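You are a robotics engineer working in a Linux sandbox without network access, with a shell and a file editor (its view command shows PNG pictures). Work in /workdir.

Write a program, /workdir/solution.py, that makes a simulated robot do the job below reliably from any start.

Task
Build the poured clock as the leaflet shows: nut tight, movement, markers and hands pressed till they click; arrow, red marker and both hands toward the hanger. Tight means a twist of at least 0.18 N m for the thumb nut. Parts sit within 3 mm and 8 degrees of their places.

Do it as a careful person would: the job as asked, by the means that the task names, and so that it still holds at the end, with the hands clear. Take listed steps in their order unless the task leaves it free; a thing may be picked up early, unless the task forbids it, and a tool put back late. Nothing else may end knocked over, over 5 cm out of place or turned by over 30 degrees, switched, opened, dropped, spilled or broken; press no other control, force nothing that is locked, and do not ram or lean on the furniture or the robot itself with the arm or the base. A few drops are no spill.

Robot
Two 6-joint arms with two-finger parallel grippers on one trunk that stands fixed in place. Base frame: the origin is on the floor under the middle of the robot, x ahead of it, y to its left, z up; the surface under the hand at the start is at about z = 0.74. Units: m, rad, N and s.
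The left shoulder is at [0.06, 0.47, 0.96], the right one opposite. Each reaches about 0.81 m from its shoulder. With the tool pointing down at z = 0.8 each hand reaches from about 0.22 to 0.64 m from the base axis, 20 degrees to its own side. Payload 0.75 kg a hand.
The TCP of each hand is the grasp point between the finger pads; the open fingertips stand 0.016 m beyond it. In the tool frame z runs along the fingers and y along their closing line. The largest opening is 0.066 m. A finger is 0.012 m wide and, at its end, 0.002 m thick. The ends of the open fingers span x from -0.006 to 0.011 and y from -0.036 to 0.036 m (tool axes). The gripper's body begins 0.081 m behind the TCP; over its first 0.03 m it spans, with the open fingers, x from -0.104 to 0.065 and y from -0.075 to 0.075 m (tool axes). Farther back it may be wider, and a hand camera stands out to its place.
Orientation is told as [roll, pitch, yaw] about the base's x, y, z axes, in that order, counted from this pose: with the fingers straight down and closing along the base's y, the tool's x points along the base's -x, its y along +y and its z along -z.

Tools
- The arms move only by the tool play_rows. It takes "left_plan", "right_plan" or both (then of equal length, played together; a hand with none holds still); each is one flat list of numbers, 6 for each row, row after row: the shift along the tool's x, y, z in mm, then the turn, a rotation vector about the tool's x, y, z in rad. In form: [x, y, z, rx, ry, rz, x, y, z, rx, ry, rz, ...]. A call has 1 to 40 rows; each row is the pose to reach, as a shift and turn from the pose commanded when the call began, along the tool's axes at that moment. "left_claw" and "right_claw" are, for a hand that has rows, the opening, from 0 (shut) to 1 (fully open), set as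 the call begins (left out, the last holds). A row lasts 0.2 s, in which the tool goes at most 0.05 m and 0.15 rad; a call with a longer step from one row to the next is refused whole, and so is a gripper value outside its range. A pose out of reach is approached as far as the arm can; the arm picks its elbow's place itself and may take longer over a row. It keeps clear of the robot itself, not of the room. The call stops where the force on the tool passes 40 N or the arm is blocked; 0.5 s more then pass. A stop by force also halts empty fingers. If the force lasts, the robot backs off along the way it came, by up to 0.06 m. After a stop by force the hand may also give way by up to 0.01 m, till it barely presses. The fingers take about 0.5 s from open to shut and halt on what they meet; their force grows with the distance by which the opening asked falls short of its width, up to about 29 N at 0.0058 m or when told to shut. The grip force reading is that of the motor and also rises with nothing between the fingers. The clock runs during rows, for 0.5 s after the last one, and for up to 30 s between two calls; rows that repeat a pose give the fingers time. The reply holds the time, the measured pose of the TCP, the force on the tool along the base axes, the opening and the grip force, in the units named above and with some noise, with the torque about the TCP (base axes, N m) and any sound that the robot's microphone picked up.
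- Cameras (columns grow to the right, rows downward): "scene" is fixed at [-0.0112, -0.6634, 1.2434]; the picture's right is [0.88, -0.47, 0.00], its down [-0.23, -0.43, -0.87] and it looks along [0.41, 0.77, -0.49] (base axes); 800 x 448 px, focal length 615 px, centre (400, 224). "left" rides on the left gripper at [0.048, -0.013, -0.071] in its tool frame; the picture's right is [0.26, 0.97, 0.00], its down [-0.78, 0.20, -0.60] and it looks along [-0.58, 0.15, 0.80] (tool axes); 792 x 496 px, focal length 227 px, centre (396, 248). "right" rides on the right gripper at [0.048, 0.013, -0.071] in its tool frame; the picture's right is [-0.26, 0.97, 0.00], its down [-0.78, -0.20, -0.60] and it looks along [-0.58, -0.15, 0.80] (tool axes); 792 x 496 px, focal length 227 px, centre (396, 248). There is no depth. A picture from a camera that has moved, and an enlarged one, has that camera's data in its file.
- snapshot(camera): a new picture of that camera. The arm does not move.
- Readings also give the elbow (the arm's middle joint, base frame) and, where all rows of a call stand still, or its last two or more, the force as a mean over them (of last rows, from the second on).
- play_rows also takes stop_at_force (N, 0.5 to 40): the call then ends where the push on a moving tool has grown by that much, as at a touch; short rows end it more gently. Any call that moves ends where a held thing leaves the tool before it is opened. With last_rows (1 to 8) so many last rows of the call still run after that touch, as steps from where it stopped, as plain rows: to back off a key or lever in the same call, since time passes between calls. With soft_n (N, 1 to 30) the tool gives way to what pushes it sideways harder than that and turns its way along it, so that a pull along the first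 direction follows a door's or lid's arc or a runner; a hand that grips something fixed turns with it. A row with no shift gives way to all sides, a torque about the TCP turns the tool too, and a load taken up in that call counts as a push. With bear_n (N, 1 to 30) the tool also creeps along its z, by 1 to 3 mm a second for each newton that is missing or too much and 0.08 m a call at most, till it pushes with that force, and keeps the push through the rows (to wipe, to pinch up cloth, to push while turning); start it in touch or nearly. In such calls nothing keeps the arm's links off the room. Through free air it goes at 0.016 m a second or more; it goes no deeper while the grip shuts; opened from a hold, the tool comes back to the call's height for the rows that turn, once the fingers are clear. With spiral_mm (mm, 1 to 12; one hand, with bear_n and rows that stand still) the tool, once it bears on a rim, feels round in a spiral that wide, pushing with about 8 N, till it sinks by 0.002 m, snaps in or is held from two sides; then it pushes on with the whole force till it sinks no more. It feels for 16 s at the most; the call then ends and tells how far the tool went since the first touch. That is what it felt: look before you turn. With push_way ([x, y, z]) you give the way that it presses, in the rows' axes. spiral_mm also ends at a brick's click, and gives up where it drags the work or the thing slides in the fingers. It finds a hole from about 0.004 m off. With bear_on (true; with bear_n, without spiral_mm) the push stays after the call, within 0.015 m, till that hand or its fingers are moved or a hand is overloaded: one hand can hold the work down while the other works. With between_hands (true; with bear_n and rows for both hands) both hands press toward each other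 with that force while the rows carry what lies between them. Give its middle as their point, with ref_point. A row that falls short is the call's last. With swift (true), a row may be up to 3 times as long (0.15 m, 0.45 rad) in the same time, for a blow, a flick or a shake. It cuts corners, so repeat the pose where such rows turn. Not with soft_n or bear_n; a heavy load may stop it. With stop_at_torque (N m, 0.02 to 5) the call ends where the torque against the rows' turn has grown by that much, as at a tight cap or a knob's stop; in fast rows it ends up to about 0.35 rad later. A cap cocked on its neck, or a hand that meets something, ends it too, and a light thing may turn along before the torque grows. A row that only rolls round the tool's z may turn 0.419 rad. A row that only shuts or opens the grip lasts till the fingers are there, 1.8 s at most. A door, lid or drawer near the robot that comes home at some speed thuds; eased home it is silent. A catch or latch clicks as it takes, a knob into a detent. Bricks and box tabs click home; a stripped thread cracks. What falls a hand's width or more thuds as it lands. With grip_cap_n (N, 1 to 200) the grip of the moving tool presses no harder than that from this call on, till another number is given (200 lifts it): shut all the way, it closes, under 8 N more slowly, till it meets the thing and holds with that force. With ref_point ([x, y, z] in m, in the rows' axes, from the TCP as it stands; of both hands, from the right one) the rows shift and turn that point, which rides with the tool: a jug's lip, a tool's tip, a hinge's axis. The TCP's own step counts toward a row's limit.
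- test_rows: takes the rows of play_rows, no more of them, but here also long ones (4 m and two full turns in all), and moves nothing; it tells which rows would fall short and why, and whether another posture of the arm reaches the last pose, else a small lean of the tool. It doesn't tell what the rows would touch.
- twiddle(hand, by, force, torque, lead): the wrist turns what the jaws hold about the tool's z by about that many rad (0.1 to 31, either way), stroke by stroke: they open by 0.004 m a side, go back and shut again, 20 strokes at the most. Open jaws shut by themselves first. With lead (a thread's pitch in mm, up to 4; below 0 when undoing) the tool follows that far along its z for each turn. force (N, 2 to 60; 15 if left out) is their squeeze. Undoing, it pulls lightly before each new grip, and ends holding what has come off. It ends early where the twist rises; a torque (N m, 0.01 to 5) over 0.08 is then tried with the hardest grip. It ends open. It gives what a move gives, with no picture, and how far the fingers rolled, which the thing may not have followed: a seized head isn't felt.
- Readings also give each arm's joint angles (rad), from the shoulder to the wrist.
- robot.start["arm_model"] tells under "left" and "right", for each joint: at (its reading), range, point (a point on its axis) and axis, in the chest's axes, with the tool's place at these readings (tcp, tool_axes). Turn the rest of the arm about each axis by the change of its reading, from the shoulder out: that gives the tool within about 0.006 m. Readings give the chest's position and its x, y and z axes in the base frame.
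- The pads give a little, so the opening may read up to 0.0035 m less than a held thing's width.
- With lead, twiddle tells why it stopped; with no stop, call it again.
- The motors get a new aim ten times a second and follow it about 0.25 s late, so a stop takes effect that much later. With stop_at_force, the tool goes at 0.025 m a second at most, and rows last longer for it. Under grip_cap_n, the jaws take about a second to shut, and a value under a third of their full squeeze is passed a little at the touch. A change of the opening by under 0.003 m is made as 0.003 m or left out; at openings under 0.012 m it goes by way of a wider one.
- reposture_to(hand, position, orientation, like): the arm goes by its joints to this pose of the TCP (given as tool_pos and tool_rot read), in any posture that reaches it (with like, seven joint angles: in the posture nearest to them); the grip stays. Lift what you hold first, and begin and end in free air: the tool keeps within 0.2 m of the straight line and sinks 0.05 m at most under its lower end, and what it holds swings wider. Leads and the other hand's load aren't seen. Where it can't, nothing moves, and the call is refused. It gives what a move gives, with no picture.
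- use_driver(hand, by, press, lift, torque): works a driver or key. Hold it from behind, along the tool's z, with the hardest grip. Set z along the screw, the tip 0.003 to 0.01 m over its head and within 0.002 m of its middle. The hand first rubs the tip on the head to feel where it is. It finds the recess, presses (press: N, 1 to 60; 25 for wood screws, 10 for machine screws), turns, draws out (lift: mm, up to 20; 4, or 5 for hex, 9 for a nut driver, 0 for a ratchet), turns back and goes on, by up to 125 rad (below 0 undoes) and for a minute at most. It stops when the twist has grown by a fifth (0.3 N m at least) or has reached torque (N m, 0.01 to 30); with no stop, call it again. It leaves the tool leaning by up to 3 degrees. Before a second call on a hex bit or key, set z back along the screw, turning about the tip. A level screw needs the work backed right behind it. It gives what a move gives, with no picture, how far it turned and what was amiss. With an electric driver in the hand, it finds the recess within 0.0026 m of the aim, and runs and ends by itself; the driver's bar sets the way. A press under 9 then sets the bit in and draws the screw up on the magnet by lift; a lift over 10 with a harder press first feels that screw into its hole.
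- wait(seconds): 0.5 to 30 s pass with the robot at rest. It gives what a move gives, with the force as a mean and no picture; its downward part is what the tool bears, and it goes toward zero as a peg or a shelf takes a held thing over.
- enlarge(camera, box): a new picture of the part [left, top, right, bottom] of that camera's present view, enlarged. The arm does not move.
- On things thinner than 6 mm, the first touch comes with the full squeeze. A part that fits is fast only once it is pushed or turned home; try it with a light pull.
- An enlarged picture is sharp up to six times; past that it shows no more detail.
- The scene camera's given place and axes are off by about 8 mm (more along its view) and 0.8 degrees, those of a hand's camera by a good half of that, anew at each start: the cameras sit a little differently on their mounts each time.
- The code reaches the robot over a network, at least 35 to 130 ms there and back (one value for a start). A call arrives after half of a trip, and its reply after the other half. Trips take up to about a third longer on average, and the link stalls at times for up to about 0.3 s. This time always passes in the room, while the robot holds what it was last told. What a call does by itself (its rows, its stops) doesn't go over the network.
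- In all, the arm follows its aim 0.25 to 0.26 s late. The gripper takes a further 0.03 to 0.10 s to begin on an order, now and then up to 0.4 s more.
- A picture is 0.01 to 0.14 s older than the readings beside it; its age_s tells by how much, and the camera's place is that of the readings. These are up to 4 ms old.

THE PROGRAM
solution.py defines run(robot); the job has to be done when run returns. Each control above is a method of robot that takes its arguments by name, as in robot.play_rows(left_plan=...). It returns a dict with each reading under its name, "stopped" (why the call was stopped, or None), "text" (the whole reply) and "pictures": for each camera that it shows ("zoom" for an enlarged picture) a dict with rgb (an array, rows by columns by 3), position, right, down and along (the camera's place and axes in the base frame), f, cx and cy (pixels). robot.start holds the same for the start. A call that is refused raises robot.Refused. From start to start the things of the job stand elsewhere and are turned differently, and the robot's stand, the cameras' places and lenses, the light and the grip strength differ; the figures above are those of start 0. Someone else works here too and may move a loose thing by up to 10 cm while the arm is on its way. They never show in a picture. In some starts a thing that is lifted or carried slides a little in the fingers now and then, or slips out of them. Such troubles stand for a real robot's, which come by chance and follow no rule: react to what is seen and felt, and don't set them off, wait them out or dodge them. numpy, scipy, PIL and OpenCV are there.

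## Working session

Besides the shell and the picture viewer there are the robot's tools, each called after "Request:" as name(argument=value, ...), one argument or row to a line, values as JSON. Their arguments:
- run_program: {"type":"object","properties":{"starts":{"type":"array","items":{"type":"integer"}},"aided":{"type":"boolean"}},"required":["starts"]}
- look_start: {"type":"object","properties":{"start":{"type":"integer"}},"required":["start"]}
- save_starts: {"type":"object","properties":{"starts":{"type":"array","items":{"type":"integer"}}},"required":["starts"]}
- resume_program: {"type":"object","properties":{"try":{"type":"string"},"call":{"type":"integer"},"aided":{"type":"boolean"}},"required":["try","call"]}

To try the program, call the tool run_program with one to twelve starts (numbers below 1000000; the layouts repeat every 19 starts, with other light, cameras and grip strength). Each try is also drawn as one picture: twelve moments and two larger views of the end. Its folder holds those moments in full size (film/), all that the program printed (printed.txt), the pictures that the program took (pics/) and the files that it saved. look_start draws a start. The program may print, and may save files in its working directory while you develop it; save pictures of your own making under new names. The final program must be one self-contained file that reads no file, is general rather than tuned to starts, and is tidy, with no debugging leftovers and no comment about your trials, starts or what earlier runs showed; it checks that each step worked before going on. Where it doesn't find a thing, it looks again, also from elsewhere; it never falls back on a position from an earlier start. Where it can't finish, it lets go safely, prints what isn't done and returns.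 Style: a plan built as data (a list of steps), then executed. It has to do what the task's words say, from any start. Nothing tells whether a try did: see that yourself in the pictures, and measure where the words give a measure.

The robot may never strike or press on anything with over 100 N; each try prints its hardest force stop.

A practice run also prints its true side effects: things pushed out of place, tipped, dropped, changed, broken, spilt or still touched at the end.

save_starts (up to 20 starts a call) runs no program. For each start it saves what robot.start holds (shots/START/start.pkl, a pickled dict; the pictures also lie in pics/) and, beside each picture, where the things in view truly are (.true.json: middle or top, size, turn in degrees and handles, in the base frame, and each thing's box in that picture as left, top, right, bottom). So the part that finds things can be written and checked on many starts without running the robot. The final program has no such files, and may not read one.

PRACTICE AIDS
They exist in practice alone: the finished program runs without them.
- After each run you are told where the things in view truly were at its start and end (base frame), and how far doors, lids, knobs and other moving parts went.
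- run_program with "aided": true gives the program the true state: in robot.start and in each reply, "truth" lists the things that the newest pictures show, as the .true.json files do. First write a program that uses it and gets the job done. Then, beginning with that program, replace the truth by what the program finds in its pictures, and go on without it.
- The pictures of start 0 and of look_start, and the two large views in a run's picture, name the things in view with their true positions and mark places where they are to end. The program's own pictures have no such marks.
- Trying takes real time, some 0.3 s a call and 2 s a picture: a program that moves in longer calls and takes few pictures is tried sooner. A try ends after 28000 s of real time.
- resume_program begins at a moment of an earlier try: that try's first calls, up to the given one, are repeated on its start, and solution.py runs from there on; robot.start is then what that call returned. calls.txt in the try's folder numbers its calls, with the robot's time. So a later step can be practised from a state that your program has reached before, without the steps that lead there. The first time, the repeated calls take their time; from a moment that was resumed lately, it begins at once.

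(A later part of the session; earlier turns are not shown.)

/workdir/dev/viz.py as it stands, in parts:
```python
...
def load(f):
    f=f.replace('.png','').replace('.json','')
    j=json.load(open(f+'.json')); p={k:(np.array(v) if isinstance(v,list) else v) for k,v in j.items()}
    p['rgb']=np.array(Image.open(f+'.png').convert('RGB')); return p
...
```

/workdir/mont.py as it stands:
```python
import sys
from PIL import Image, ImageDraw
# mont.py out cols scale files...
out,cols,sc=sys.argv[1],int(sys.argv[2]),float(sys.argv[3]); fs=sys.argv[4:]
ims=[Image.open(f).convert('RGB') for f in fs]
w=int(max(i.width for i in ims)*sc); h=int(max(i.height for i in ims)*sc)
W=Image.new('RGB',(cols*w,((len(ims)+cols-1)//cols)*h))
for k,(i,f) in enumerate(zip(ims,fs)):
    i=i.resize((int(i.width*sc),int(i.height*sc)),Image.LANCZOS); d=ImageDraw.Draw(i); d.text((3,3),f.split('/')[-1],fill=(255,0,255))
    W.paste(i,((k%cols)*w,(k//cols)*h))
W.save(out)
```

```bash
cd /workdir && cut -c1-200 runs/027_start0/printed.txt; ls runs/027_start0 runs/027_start0/pics
```

```text
[230 0s]   sight: held [ 0.1  0.1 -0.4] mm [-0.2 -0.1  0.9] deg 0.82 37 | dial ('[ 0.3 -0.5 -0.1] mm [-0. -0. -0.] deg', 180)
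[232 293s] lined (0, 0) part rel place [ 0.7  0.7 12.4] tilt 2.1 F[3.1, 5.1, -1.7] T[0.14, -0.05, 0.04] w15.7 g29 
[233 294s]    down part rel place [-1.5 -0.8  5.5] tilt 1.7 F[-3.8, -7.1, 5.7] T[0.15, 0.0, 0.01] w15.7 g29 
[234 295s]       steer part rel place [-2.3 -1.1  5.5] tilt 0.4 F[2.2, 2.5, 9.0] T[0.08, -0.21, 0.08] w15.7 g30 
[235 296s]       steer part rel place [ 0.4 -0.1  5.1] tilt 0.9 F[-1.2, 1.7, 3.5] T[-0.05, 0.1, -0.06] w15.7 g29 
[236 297s]       steer part rel place [-0.3  0.3  3.6] tilt 1.0 F[1.4, 2.4, 2.7] T[-0.1, -0.03, -0.03] w15.7 g29 
[237 298s]       steer part rel place [-1.3 -0.7  0.9] tilt 0.8 F[2.6, 4.4, 3.2] T[-0.07, 0.03, -0.04] w15.7 g28 
[238 299s]    up part rel place [-1.2  0.8 10.7] tilt 1.6 F[4.5, 10.0, -3.0] T[0.07, -0.07, 0.01] w15.7 g29 
[240 300s] lined (2, 0) part rel place [ 2.2  1.2 13.2] tilt 1.4 F[2.0, 3.5, -1.1] T[-0.12, 0.11, 0.08] w15.7 g29 
[241 301s]    down part rel place [ 2.1 -0.4  5.3] tilt 1.1 F[1.5, 3.3, 5.1] T[-0.15, 0.08, 0.04] w15.7 g29 
[242 302s]       steer part rel place [1.1 0.  5.4] tilt 0.7 F[2.4, 2.0, 6.0] T[-0.01, -0.11, -0.03] w15.7 g29 
[243 303s]       steer part rel place [-0.3  0.7  5.5] tilt 0.9 F[2.0, 0.4, 5.4] T[-0.02, -0.16, 0.03] w15.7 g29 
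[244 304s]       steer part rel place [ 0.2 -0.4  5.2] tilt 0.3 F[-5.5, -8.3, 6.4] T[0.15, 0.06, 0.01] w15.7 g30 
[245 305s]       steer part rel place [0.5 0.4 5.3] tilt 0.5 F[2.4, 3.8, 7.1] T[-0.15, 0.01, -0.02] w15.7 g28 
[246 306s]    up part rel place [0.2 0.6 9.1] tilt 0.6 F[4.4, 6.6, -4.0] T[0.08, -0.13, 0.07] w15.7 g28 
[251 310s] lined (0, 2) part rel place [-0.8  3.1 10.8] tilt 2.1 F[4.3, 10.1, -1.9] T[-0.12, 0.02, -0.06] w15.7 g29 
[252 311s]    down part rel place [-1.9  1.1  5.3] tilt 1.8 F[0.4, 1.3, 4.5] T[-0.15, 0.02, -0.06] w15.7 g29 
[253 312s]       steer part rel place [-1.   1.9  5.3] tilt 2.1 F[-0.1, 4.2, 6.3] T[0.05, -0.01, -0.02] w15.7 g28 
[254 313s]       steer part rel place [-0.9  1.7  5.4] tilt 2.5 F[-1.4, 2.0, 5.8] T[0.13, 0.0, 0.05] w15.7 g30 
[255 314s]       steer part rel place [-4.1 -6.7 -0.5] tilt 1.4 F[-0.3, 0.0, 8.1] T[0.26, -0.18, 0.05] w15.7 g28 heard: snap, pop
[256 315s]    up part rel place [-5.  -6.8  2.7] tilt 1.2 F[7.5, 15.6, -8.1] T[-0.05, 0.11, -0.03] w15.7 g29 heard: snap
[257 315s]   sight: held [ 0.   0.3 -0.6] mm [ 0.  -0.5  0.1] deg 0.8 36 | dial ('[-1.4 -4.9  1.7] mm [1.2 0.1 3.2] deg', 157)
[260 317s] lined (-2, 0) part rel place [-2.6  0.2  9. ] tilt 0.2 F[6.7, 14.8, -7.4] T[-0.05, 0.12, -0.05] w15.7 g29 
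[261 318s]    down part rel place [-7.5 -1.   4.3] tilt 0.3 F[0.2, 4.2, 0.4] T[-0.18, 0.09, -0.02] w15.7 g29 
[262 319s]       steer part rel place [-0.6 -1.7  1.9] tilt 2.3 F[0.6, 2.0, 1.1] T[-0.07, 0.25, 0.05] w15.7 g29 
[263 320s]    up part rel place [-1.9 -2.2  3.2] tilt 2.0 F[4.6, 10.8, -8.0] T[0.18, 0.07, -0.06] w15.7 g29 
[267 323s] lined (0, -2) part rel place [ 0.2 -2.5  8.3] tilt 0.7 F[4.3, 10.5, -8.0] T[0.15, 0.03, 0.08] w15.7 g29 
[268 324s]    down part rel place [-4.3 -2.7  3.2] tilt 0.6 F[-4.9, -11.5, 1.0] T[0.05, 0.0, 0.09] w15.7 g29 
[269 325s]    up part rel place [-5.2 -2.4  5.8] tilt 0.5 F[6.4, 14.5, -7.7] T[-0.1, 0.08, 0.07] w15.7 g29 
[272 327s] lined (0, 0) part rel place [-0.5  1.   8.9] tilt 1.9 F[6.8, 14.7, -6.9] T[-0.08, 0.3, -0.1] w15.7 g28 
[273 328s]    down part rel place [-2.5  0.3  6.2] tilt 1.7 F[-0.9, -4.1, -0.3] T[0.07, 0.03, 0.0] w15.7 g29 
[274 329s]       steer part rel place [-9.1 -5.9 -3.3] tilt 1.1 F[-0.1, 3.1, 4.5] T[0.17, -0.28, 0.02] w15.7 g29 
[275 330s]    up part rel place [-8.3 -4.9  4.7] tilt 0.8 F[5.1, 13.9, -7.2] T[0.15, 0.0, 0.02] w15.7 g29 
[276 330s]   sight: held [-0.3 -0.2  0.5] mm [ 0.2 -0.8 -1. ] deg 0.74 34 | dial ('[-4.3 -2.3  2.2] mm [1.8 0.4 3.2] deg', 155)
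[279 333s] lined (2.5, 0) part rel place [2.7 1.  9. ] tilt 2.0 F[6.2, 14.3, -7.1] T[-0.08, 0.13, 0.08] w15.7 g30 
[280 334s]    down part rel place [-0.2  0.8  6.3] tilt 2.0 F[0.7, 3.0, 0.9] T[-0.04, 0.07, -0.01] w15.7 g29 
[281 335s]       steer part rel place [-2.  -2.2  2. ] tilt 1.9 F[1.0, 2.9, 0.6] T[-0.07, 0.16, 0.04] w15.7 g29 
[282 336s]    up part rel place [-3.4 -2.7  4.9] tilt 1.8 F[6.2, 14.0, -7.6] T[-0.06, 0.16, 0.06] w15.7 g29 
[285 338s] lined (0, 2.5) part rel place [-0.6  3.2  9.4] tilt 1.1 F[-1.2, -3.7, -3.1] T[0.16, 0.07, 0.05] w15.7 g29 
[286 339s]    down part rel place [-3.8  3.4  3.2] tilt 0.9 F[-0.7, -1.1, 1.6] T[-0.18, 0.1, 0.03] w15.7 g29 
[287 340s]    up part rel place [-4.3  3.   6.1] tilt 0.9 F[7.0, 15.3, -7.0] T[-0.07, 0.11, 0.06] w15.7 g30 
[290 342s] lined (0, 0) part rel place [0.8 0.5 8.5] tilt 1.7 F[6.3, 14.1, -6.3] T[0.01, 0.23, 0.03] w15.7 g29 
[291 343s]    down part rel place [-0.3 -1.4  4.6] tilt 1.5 F[-2.1, -1.5, 0.9] T[0.02, -0.03, 0.01] w15.7 g29 
[292 344s]       steer part rel place [-2.  -1.4  1.7] tilt 1.2 F[0.8, 3.0, 0.9] T[-0.13, 0.04, -0.03] w15.7 g28 
[293 344s]   sight: held [-0.1  0.2  0.1] mm [-0.1 -0.1  0.6] deg 0.69 31 | dial ('[-1.5 -0.5  0.9] mm [0.7 0.2 0.7] deg', 152)
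[293 344s]  part rel place [ 0.1 -0.1 -0.2] tilt 0.9 F[0.8, 3.0, 0.9] T[-0.13, 0.04, -0.03] w15.7 g28 
[294 345s] 5 part rel place [-8.3 -7.1 -9.7] tilt 1.8 F[-1.0, 3.0, 1.9] T[-0.12, -0.1, 0.0] w15.7 g29 
[295 346s] 10 part rel place [ -9.1  -8.2 -10.3] tilt 2.0 F[5.3, 15.9, 7.6] T[-0.03, -0.15, 0.02] w15.7 g29 
[296 346s] 14 part rel place [ -9.3  -8.7 -10.4] tilt 2.1 F[3.6, 10.4, 10.7] T[0.44, -0.23, 0.04] w15.7 g29 
[297 347s] 18 part rel place [-10.1  -9.6 -10.4] tilt 2.3 F[6.6, 15.3, 13.9] T[0.16, -0.18, 0.04] w15.7 g29 
[298 348s] 22 part rel place [-10.4 -10.9 -10.8] tilt 2.5 F[5.5, 17.3, 16.5] T[0.41, -0.33, 0.05] w15.7 g29 
[299 349s] 26 part rel place [-11.  -12.6 -11.8] tilt 3.1 F[5.7, 14.8, 19.0] T[0.54, -0.29, 0.1] w15.7 g29 
[300 350s] 30 part rel place [-11.3 -13.  -12. ] tilt 3.1 F[7.6, 20.7, 25.0] T[0.57, -0.31, 0.08] w15.7 g28 
[301 350s]   sight: held [-1.5 -0.3 -1.2] mm [-0.1 -0.6  0.4] deg 0.67 31 | dial ('[-4.3 -7.6 -5.1] mm [-3.6 -1.4  5.7] deg', 131)
[301 350s]  part rel place [ 0.  -0.2 -0.1] tilt 2.5 F[7.6, 20.7, 25.0] T[0.57, -0.31, 0.08] w15.7 g28 
[301 350s] [([0.28, 0.11, 0.778], 97.0, 1, [0.772, 0.783], [0.017, 0.017, 0.011]), ([0.387, -0.122, 0.75], 89.0, 0, [0.744, 0.755], [0.017, 0.017, 0.011]), ([0.384, -0.278, 0.75], 89.0, 0, [0.744, 0.7
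[305 353s] [([0.28, 0.11, 0.778], 97.0, 0, [0.772, 0.783], [0.017, 0.017, 0.011]), ([0.387, -0.122, 0.75], 89.0, 0, [0.744, 0.755], [0.017, 0.017, 0.011]), ([0.384, -0.278, 0.75], 89.0, 0, [0.744, 0.7
[306 354s] checkpoint one
[306 354s] end; real 210 s
runs/027_start0:
calls.txt
ck_0306.pkl
film
film.png
follow.pkl
log.pkl
ov_0230.png
ov_0257.png
ov_0276.png
ov_0293.png
ov_0301.png
pics
printed.txt
solution.py

runs/027_start0/pics:
276_zoom.json
276_zoom.png
304_zoom.json
304_zoom.png
324_zoom.json
324_zoom.png
342_zoom.json
342_zoom.png
350_zoom.json
350_zoom.png
354_zoom.json
354_zoom.png
```

View /workdir/runs/027_start0/film.png

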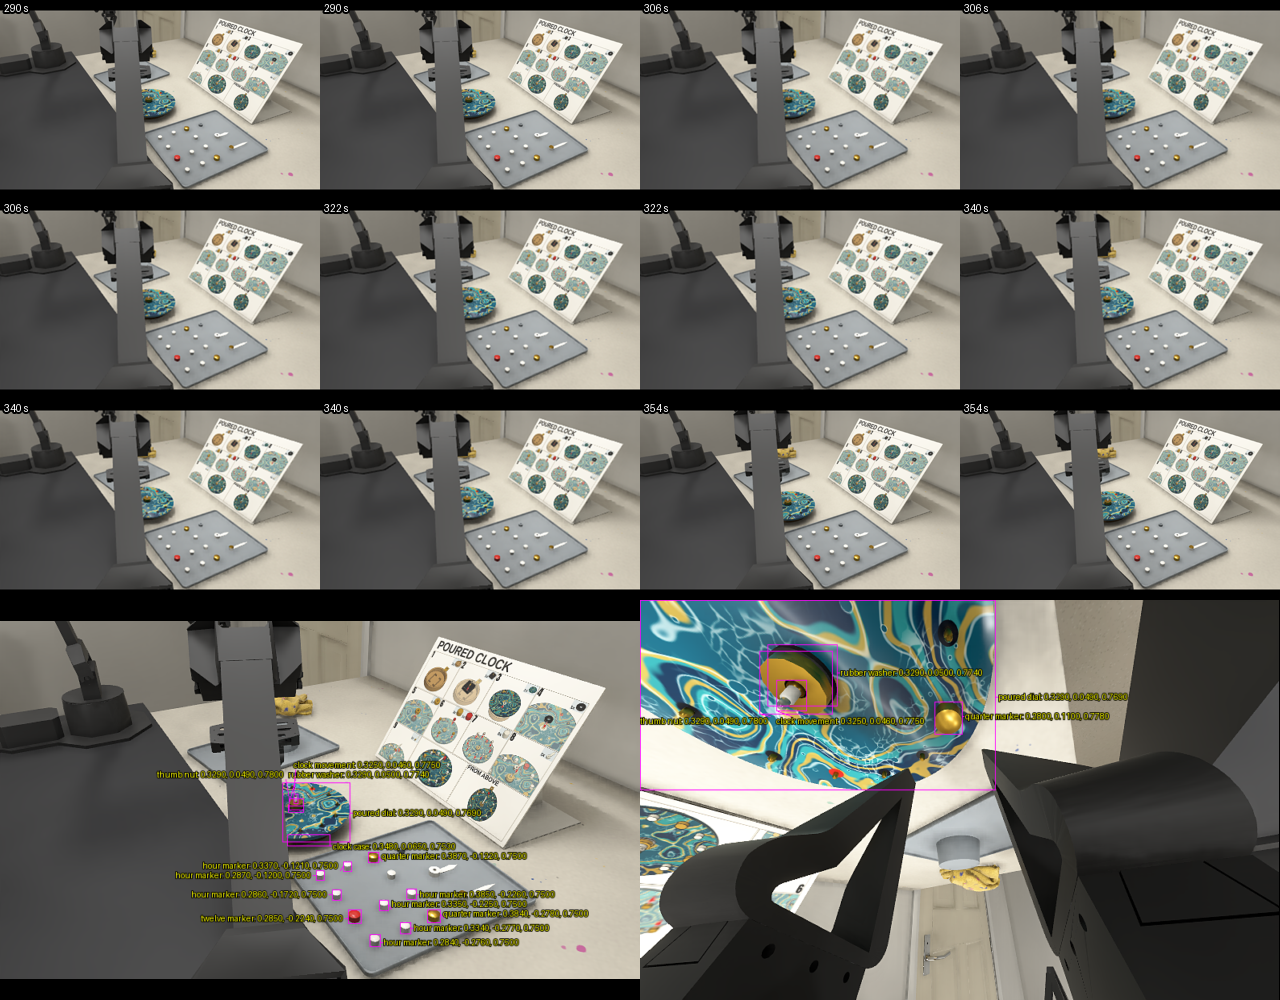

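```bash
cd /workdir && python3 mont.py pics/m.png 2 1.0 runs/027_start0/ov_0230.png runs/027_start0/ov_0257.png runs/027_start0/ov_0293.png runs/027_start0/pics/354_zoom.png
```

```text
(no output)
```

View /workdir/pics/m.png

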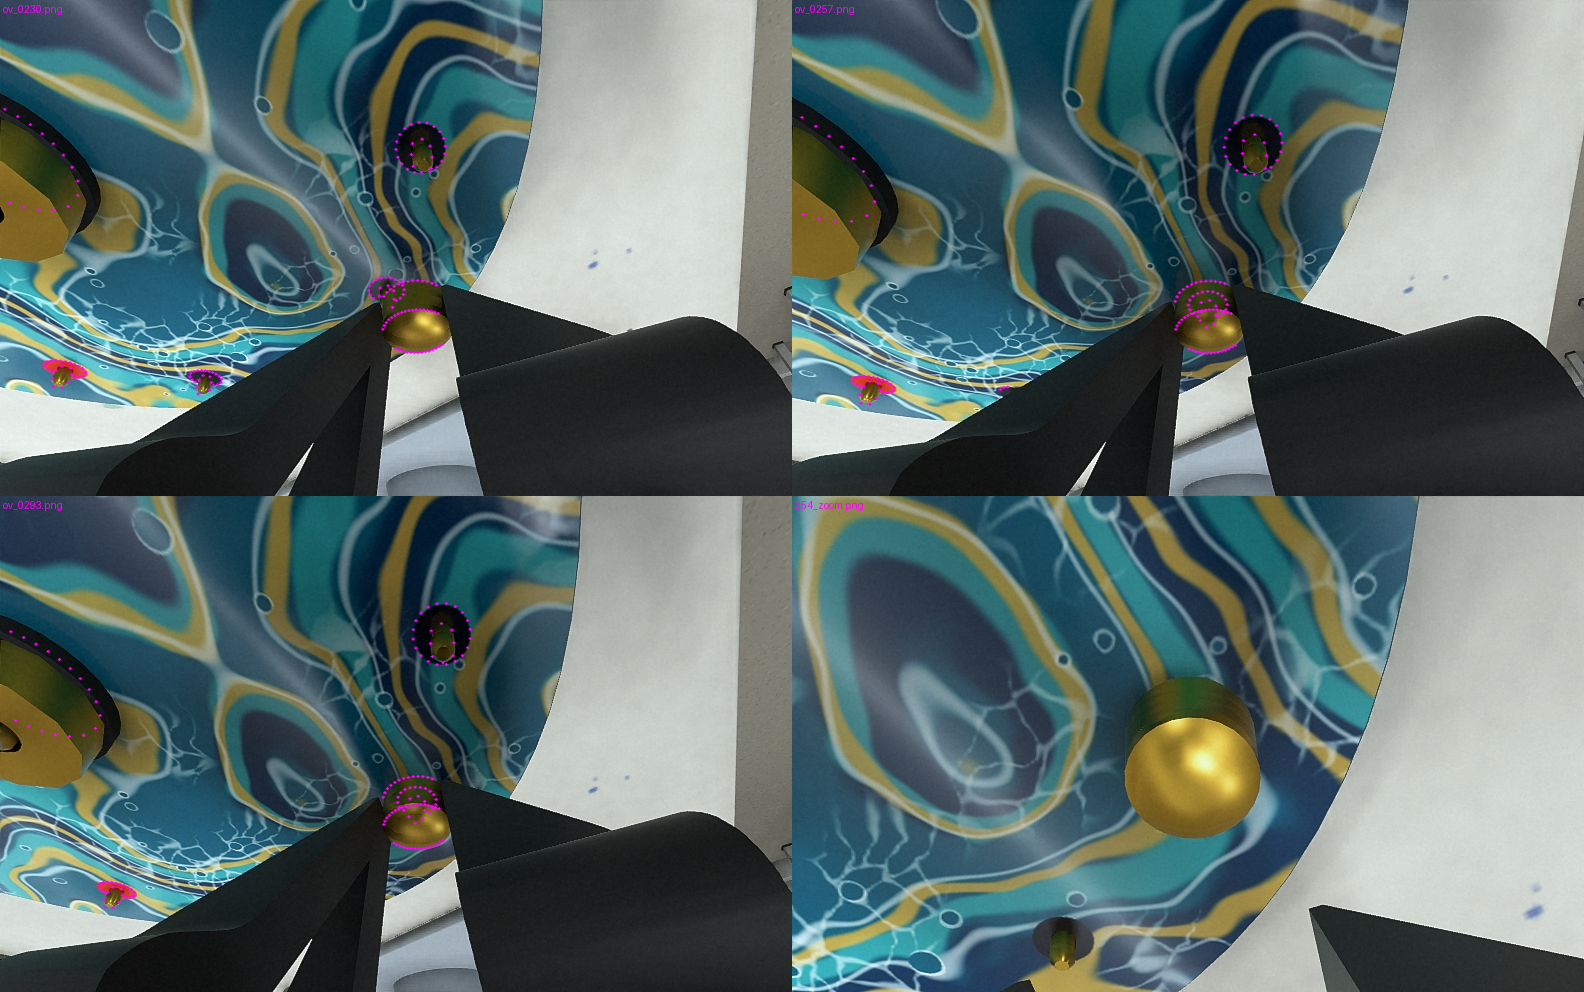

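```bash
cd /workdir && python3 - <<'E'
import json,glob
for n in range(19):
    T={}
    for f in glob.glob(f'shots/{n}/pics/*.true.json'):
        j=json.load(open(f)); j=j if isinstance(j,list) else j.get('things',j)
        for t in j: T.setdefault(t['name'],set()).add((tuple(t['centre']),t['yaw']))
    s=f'{n:2d} '
    for k in ('clock case','poured dial','clock movement','thumb nut','rubber washer','hour hand','minute hand'):
        v=list(T.get(k,[]))
        s+= '%s(%.2f,%.2f,%4.0f) '%(k.split()[-1][:4] if 'hand' not in k else k[:3],v[0][0][0],v[0][0][1],(v[0][1]+90+180)%360-180) if v else ' '*21
    ys=[c[1] for k in T if 'marker' in k for c,_ in T[k]]
    print(s,'mk y %.2f..%.2f'%(min(ys),max(ys)), [k for k in T if not any(w in k for w in ('marker','case','dial','movement','nut','washer','hand'))])
E
```

```text
 0 case(0.39,0.11,  12) dial(0.45,0.38,   9) move(0.29,0.36,   9) nut(0.50,-0.15,  59) wash(0.44,-0.13, 179)                                            mk y -0.28..-0.12 []
 1 case(0.44,0.04, 123) dial(0.49,0.30,   1) move(0.33,0.29,   1) nut(0.73,-0.27, -20) wash(0.49,-0.19, 179)                                            mk y -0.34..-0.18 []
 2 case(0.50,0.13, -68) dial(0.48,0.46,  -3) move(0.32,0.47,  -3) nut(0.59,-0.12,-134) wash(0.50,-0.08,-180)                                            mk y -0.24..-0.08 []
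 3 case(0.37,0.11,-135) dial(0.47,0.41,  -4) move(0.31,0.42,  -4) nut(0.61,-0.16,  26) wash(0.44,-0.10,-178)                                            mk y -0.25..-0.10 []
 4 case(0.44,0.12, -76) dial(0.46,0.41,  -8) move(0.30,0.44,  -8) nut(0.58,-0.10,-139) wash(0.44,-0.07,-177)                                            mk y -0.23..-0.07 []
 5 case(0.38,0.14,  36) dial(0.44,0.42,  -4) move(0.28,0.43,  -4) nut(0.64,-0.16,  -4) wash(0.45,-0.09,-180)                                            mk y -0.24..-0.09 []
 6 case(0.43,0.03, 143) dial(0.48,0.30,   4) move(0.32,0.29,   4) nut(0.73,-0.26, -50) wash(0.49,-0.21,-178)                                            mk y -0.37..-0.21 []
 7 case(0.40,0.13,  36) dial(0.46,0.43,  14) move(0.30,0.40,  14) nut(0.57,-0.06, -28) wash(0.45,-0.09,-180)                                            mk y -0.24..-0.09 []
 8 case(0.46,0.21,  57) dial(0.44,0.49,  -9) move(0.28,0.51,  -9) nut(0.62,-0.07, -62) wash(0.44,0.01, 177)                                            mk y -0.14..0.02 []
 9 case(0.41,0.14, -23) dial(0.46,0.42,   7) move(0.31,0.40,   7) nut(0.67,-0.16,-112) wash(0.45,-0.09,-180)                                            mk y -0.24..-0.09 []
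10 case(0.49,0.03, 106) dial(0.51,0.31,   5) move(0.36,0.30,   5) nut(0.72,-0.24, -35) wash(0.50,-0.19,-180)                                            mk y -0.34..-0.19 []
11 case(0.47,0.06, 172) dial(0.46,0.44,   9) move(0.30,0.42,   9) nut(0.60,-0.14,  -1) wash(0.45,-0.13, 175)                                            mk y -0.27..-0.11 []
12 case(0.34,0.20, 161) dial(0.45,0.47, -10) move(0.29,0.50, -10) nut(0.53,-0.20, -19) wash(0.44,-0.03,-174)                                            mk y -0.20..-0.03 []
13 case(0.38,-0.02, -17) dial(0.47,0.32,   6) move(0.31,0.30,   6) nut(0.57,-0.21, 128) wash(0.44,-0.20,-178)                                            mk y -0.35..-0.20 []
14 case(0.44,0.13,  76) dial(0.51,0.39, -11) move(0.35,0.42, -11) nut(0.58,-0.08,  49) wash(0.50,-0.07, 178)                                            mk y -0.22..-0.06 []
15 case(0.40,0.12, 115) dial(0.46,0.39,   4) move(0.30,0.38,   4) nut(0.51,-0.11, -75) wash(0.45,-0.08,-179)                                            mk y -0.24..-0.08 []
16 case(0.39,0.02,   7) dial(0.47,0.37,  -5) move(0.31,0.39,  -5) nut(0.57,-0.12,-180) wash(0.45,-0.14,-180)                                            mk y -0.29..-0.14 []
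17 case(0.45,0.10, -18) dial(0.47,0.34,   1) move(0.32,0.34,   1) nut(0.64,-0.15,  21) wash(0.49,-0.13, 178)                                            mk y -0.28..-0.12 []
18 case(0.42,0.17, 149) dial(0.51,0.48,  10) move(0.36,0.46,  10) nut(0.55,-0.07, 165) wash(0.49,-0.09,-180)                                            mk y -0.24..-0.08 []
```

```bash
cd /workdir && python3 mont.py pics/m.png 2 1.0 shots/7/pics/000_scene.png shots/18/pics/000_scene.png shots/14/pics/000_scene.png shots/12/pics/000_scene.png shots/6/pics/000_scene.png shots/8/pics/000_scene.png; head -20 runs/027_start0/calls.txt; tail -5 runs/027_start0/calls.txt
```

```text
1 1.1 s reposture_to
2 3.2 s play_rows
3 4.0 s reposture_to
4 6.6 s play_rows
5 6.6 s snapshot
6 7.4 s play_rows
7 7.5 s enlarge
8 9.3 s play_rows
9 9.3 s enlarge
10 13.2 s play_rows
11 13.3 s enlarge
12 19.6 s play_rows
13 19.7 s enlarge
14 24.2 s play_rows
15 24.2 s enlarge
16 26.9 s play_rows
17 27.0 s snapshot
18 28.0 s play_rows
19 28.0 s enlarge
20 30.5 s play_rows
302 350.5 s play_rows
303 351.8 s play_rows
304 352.7 s play_rows
305 352.8 s enlarge
306 353.7 s play_rows
```

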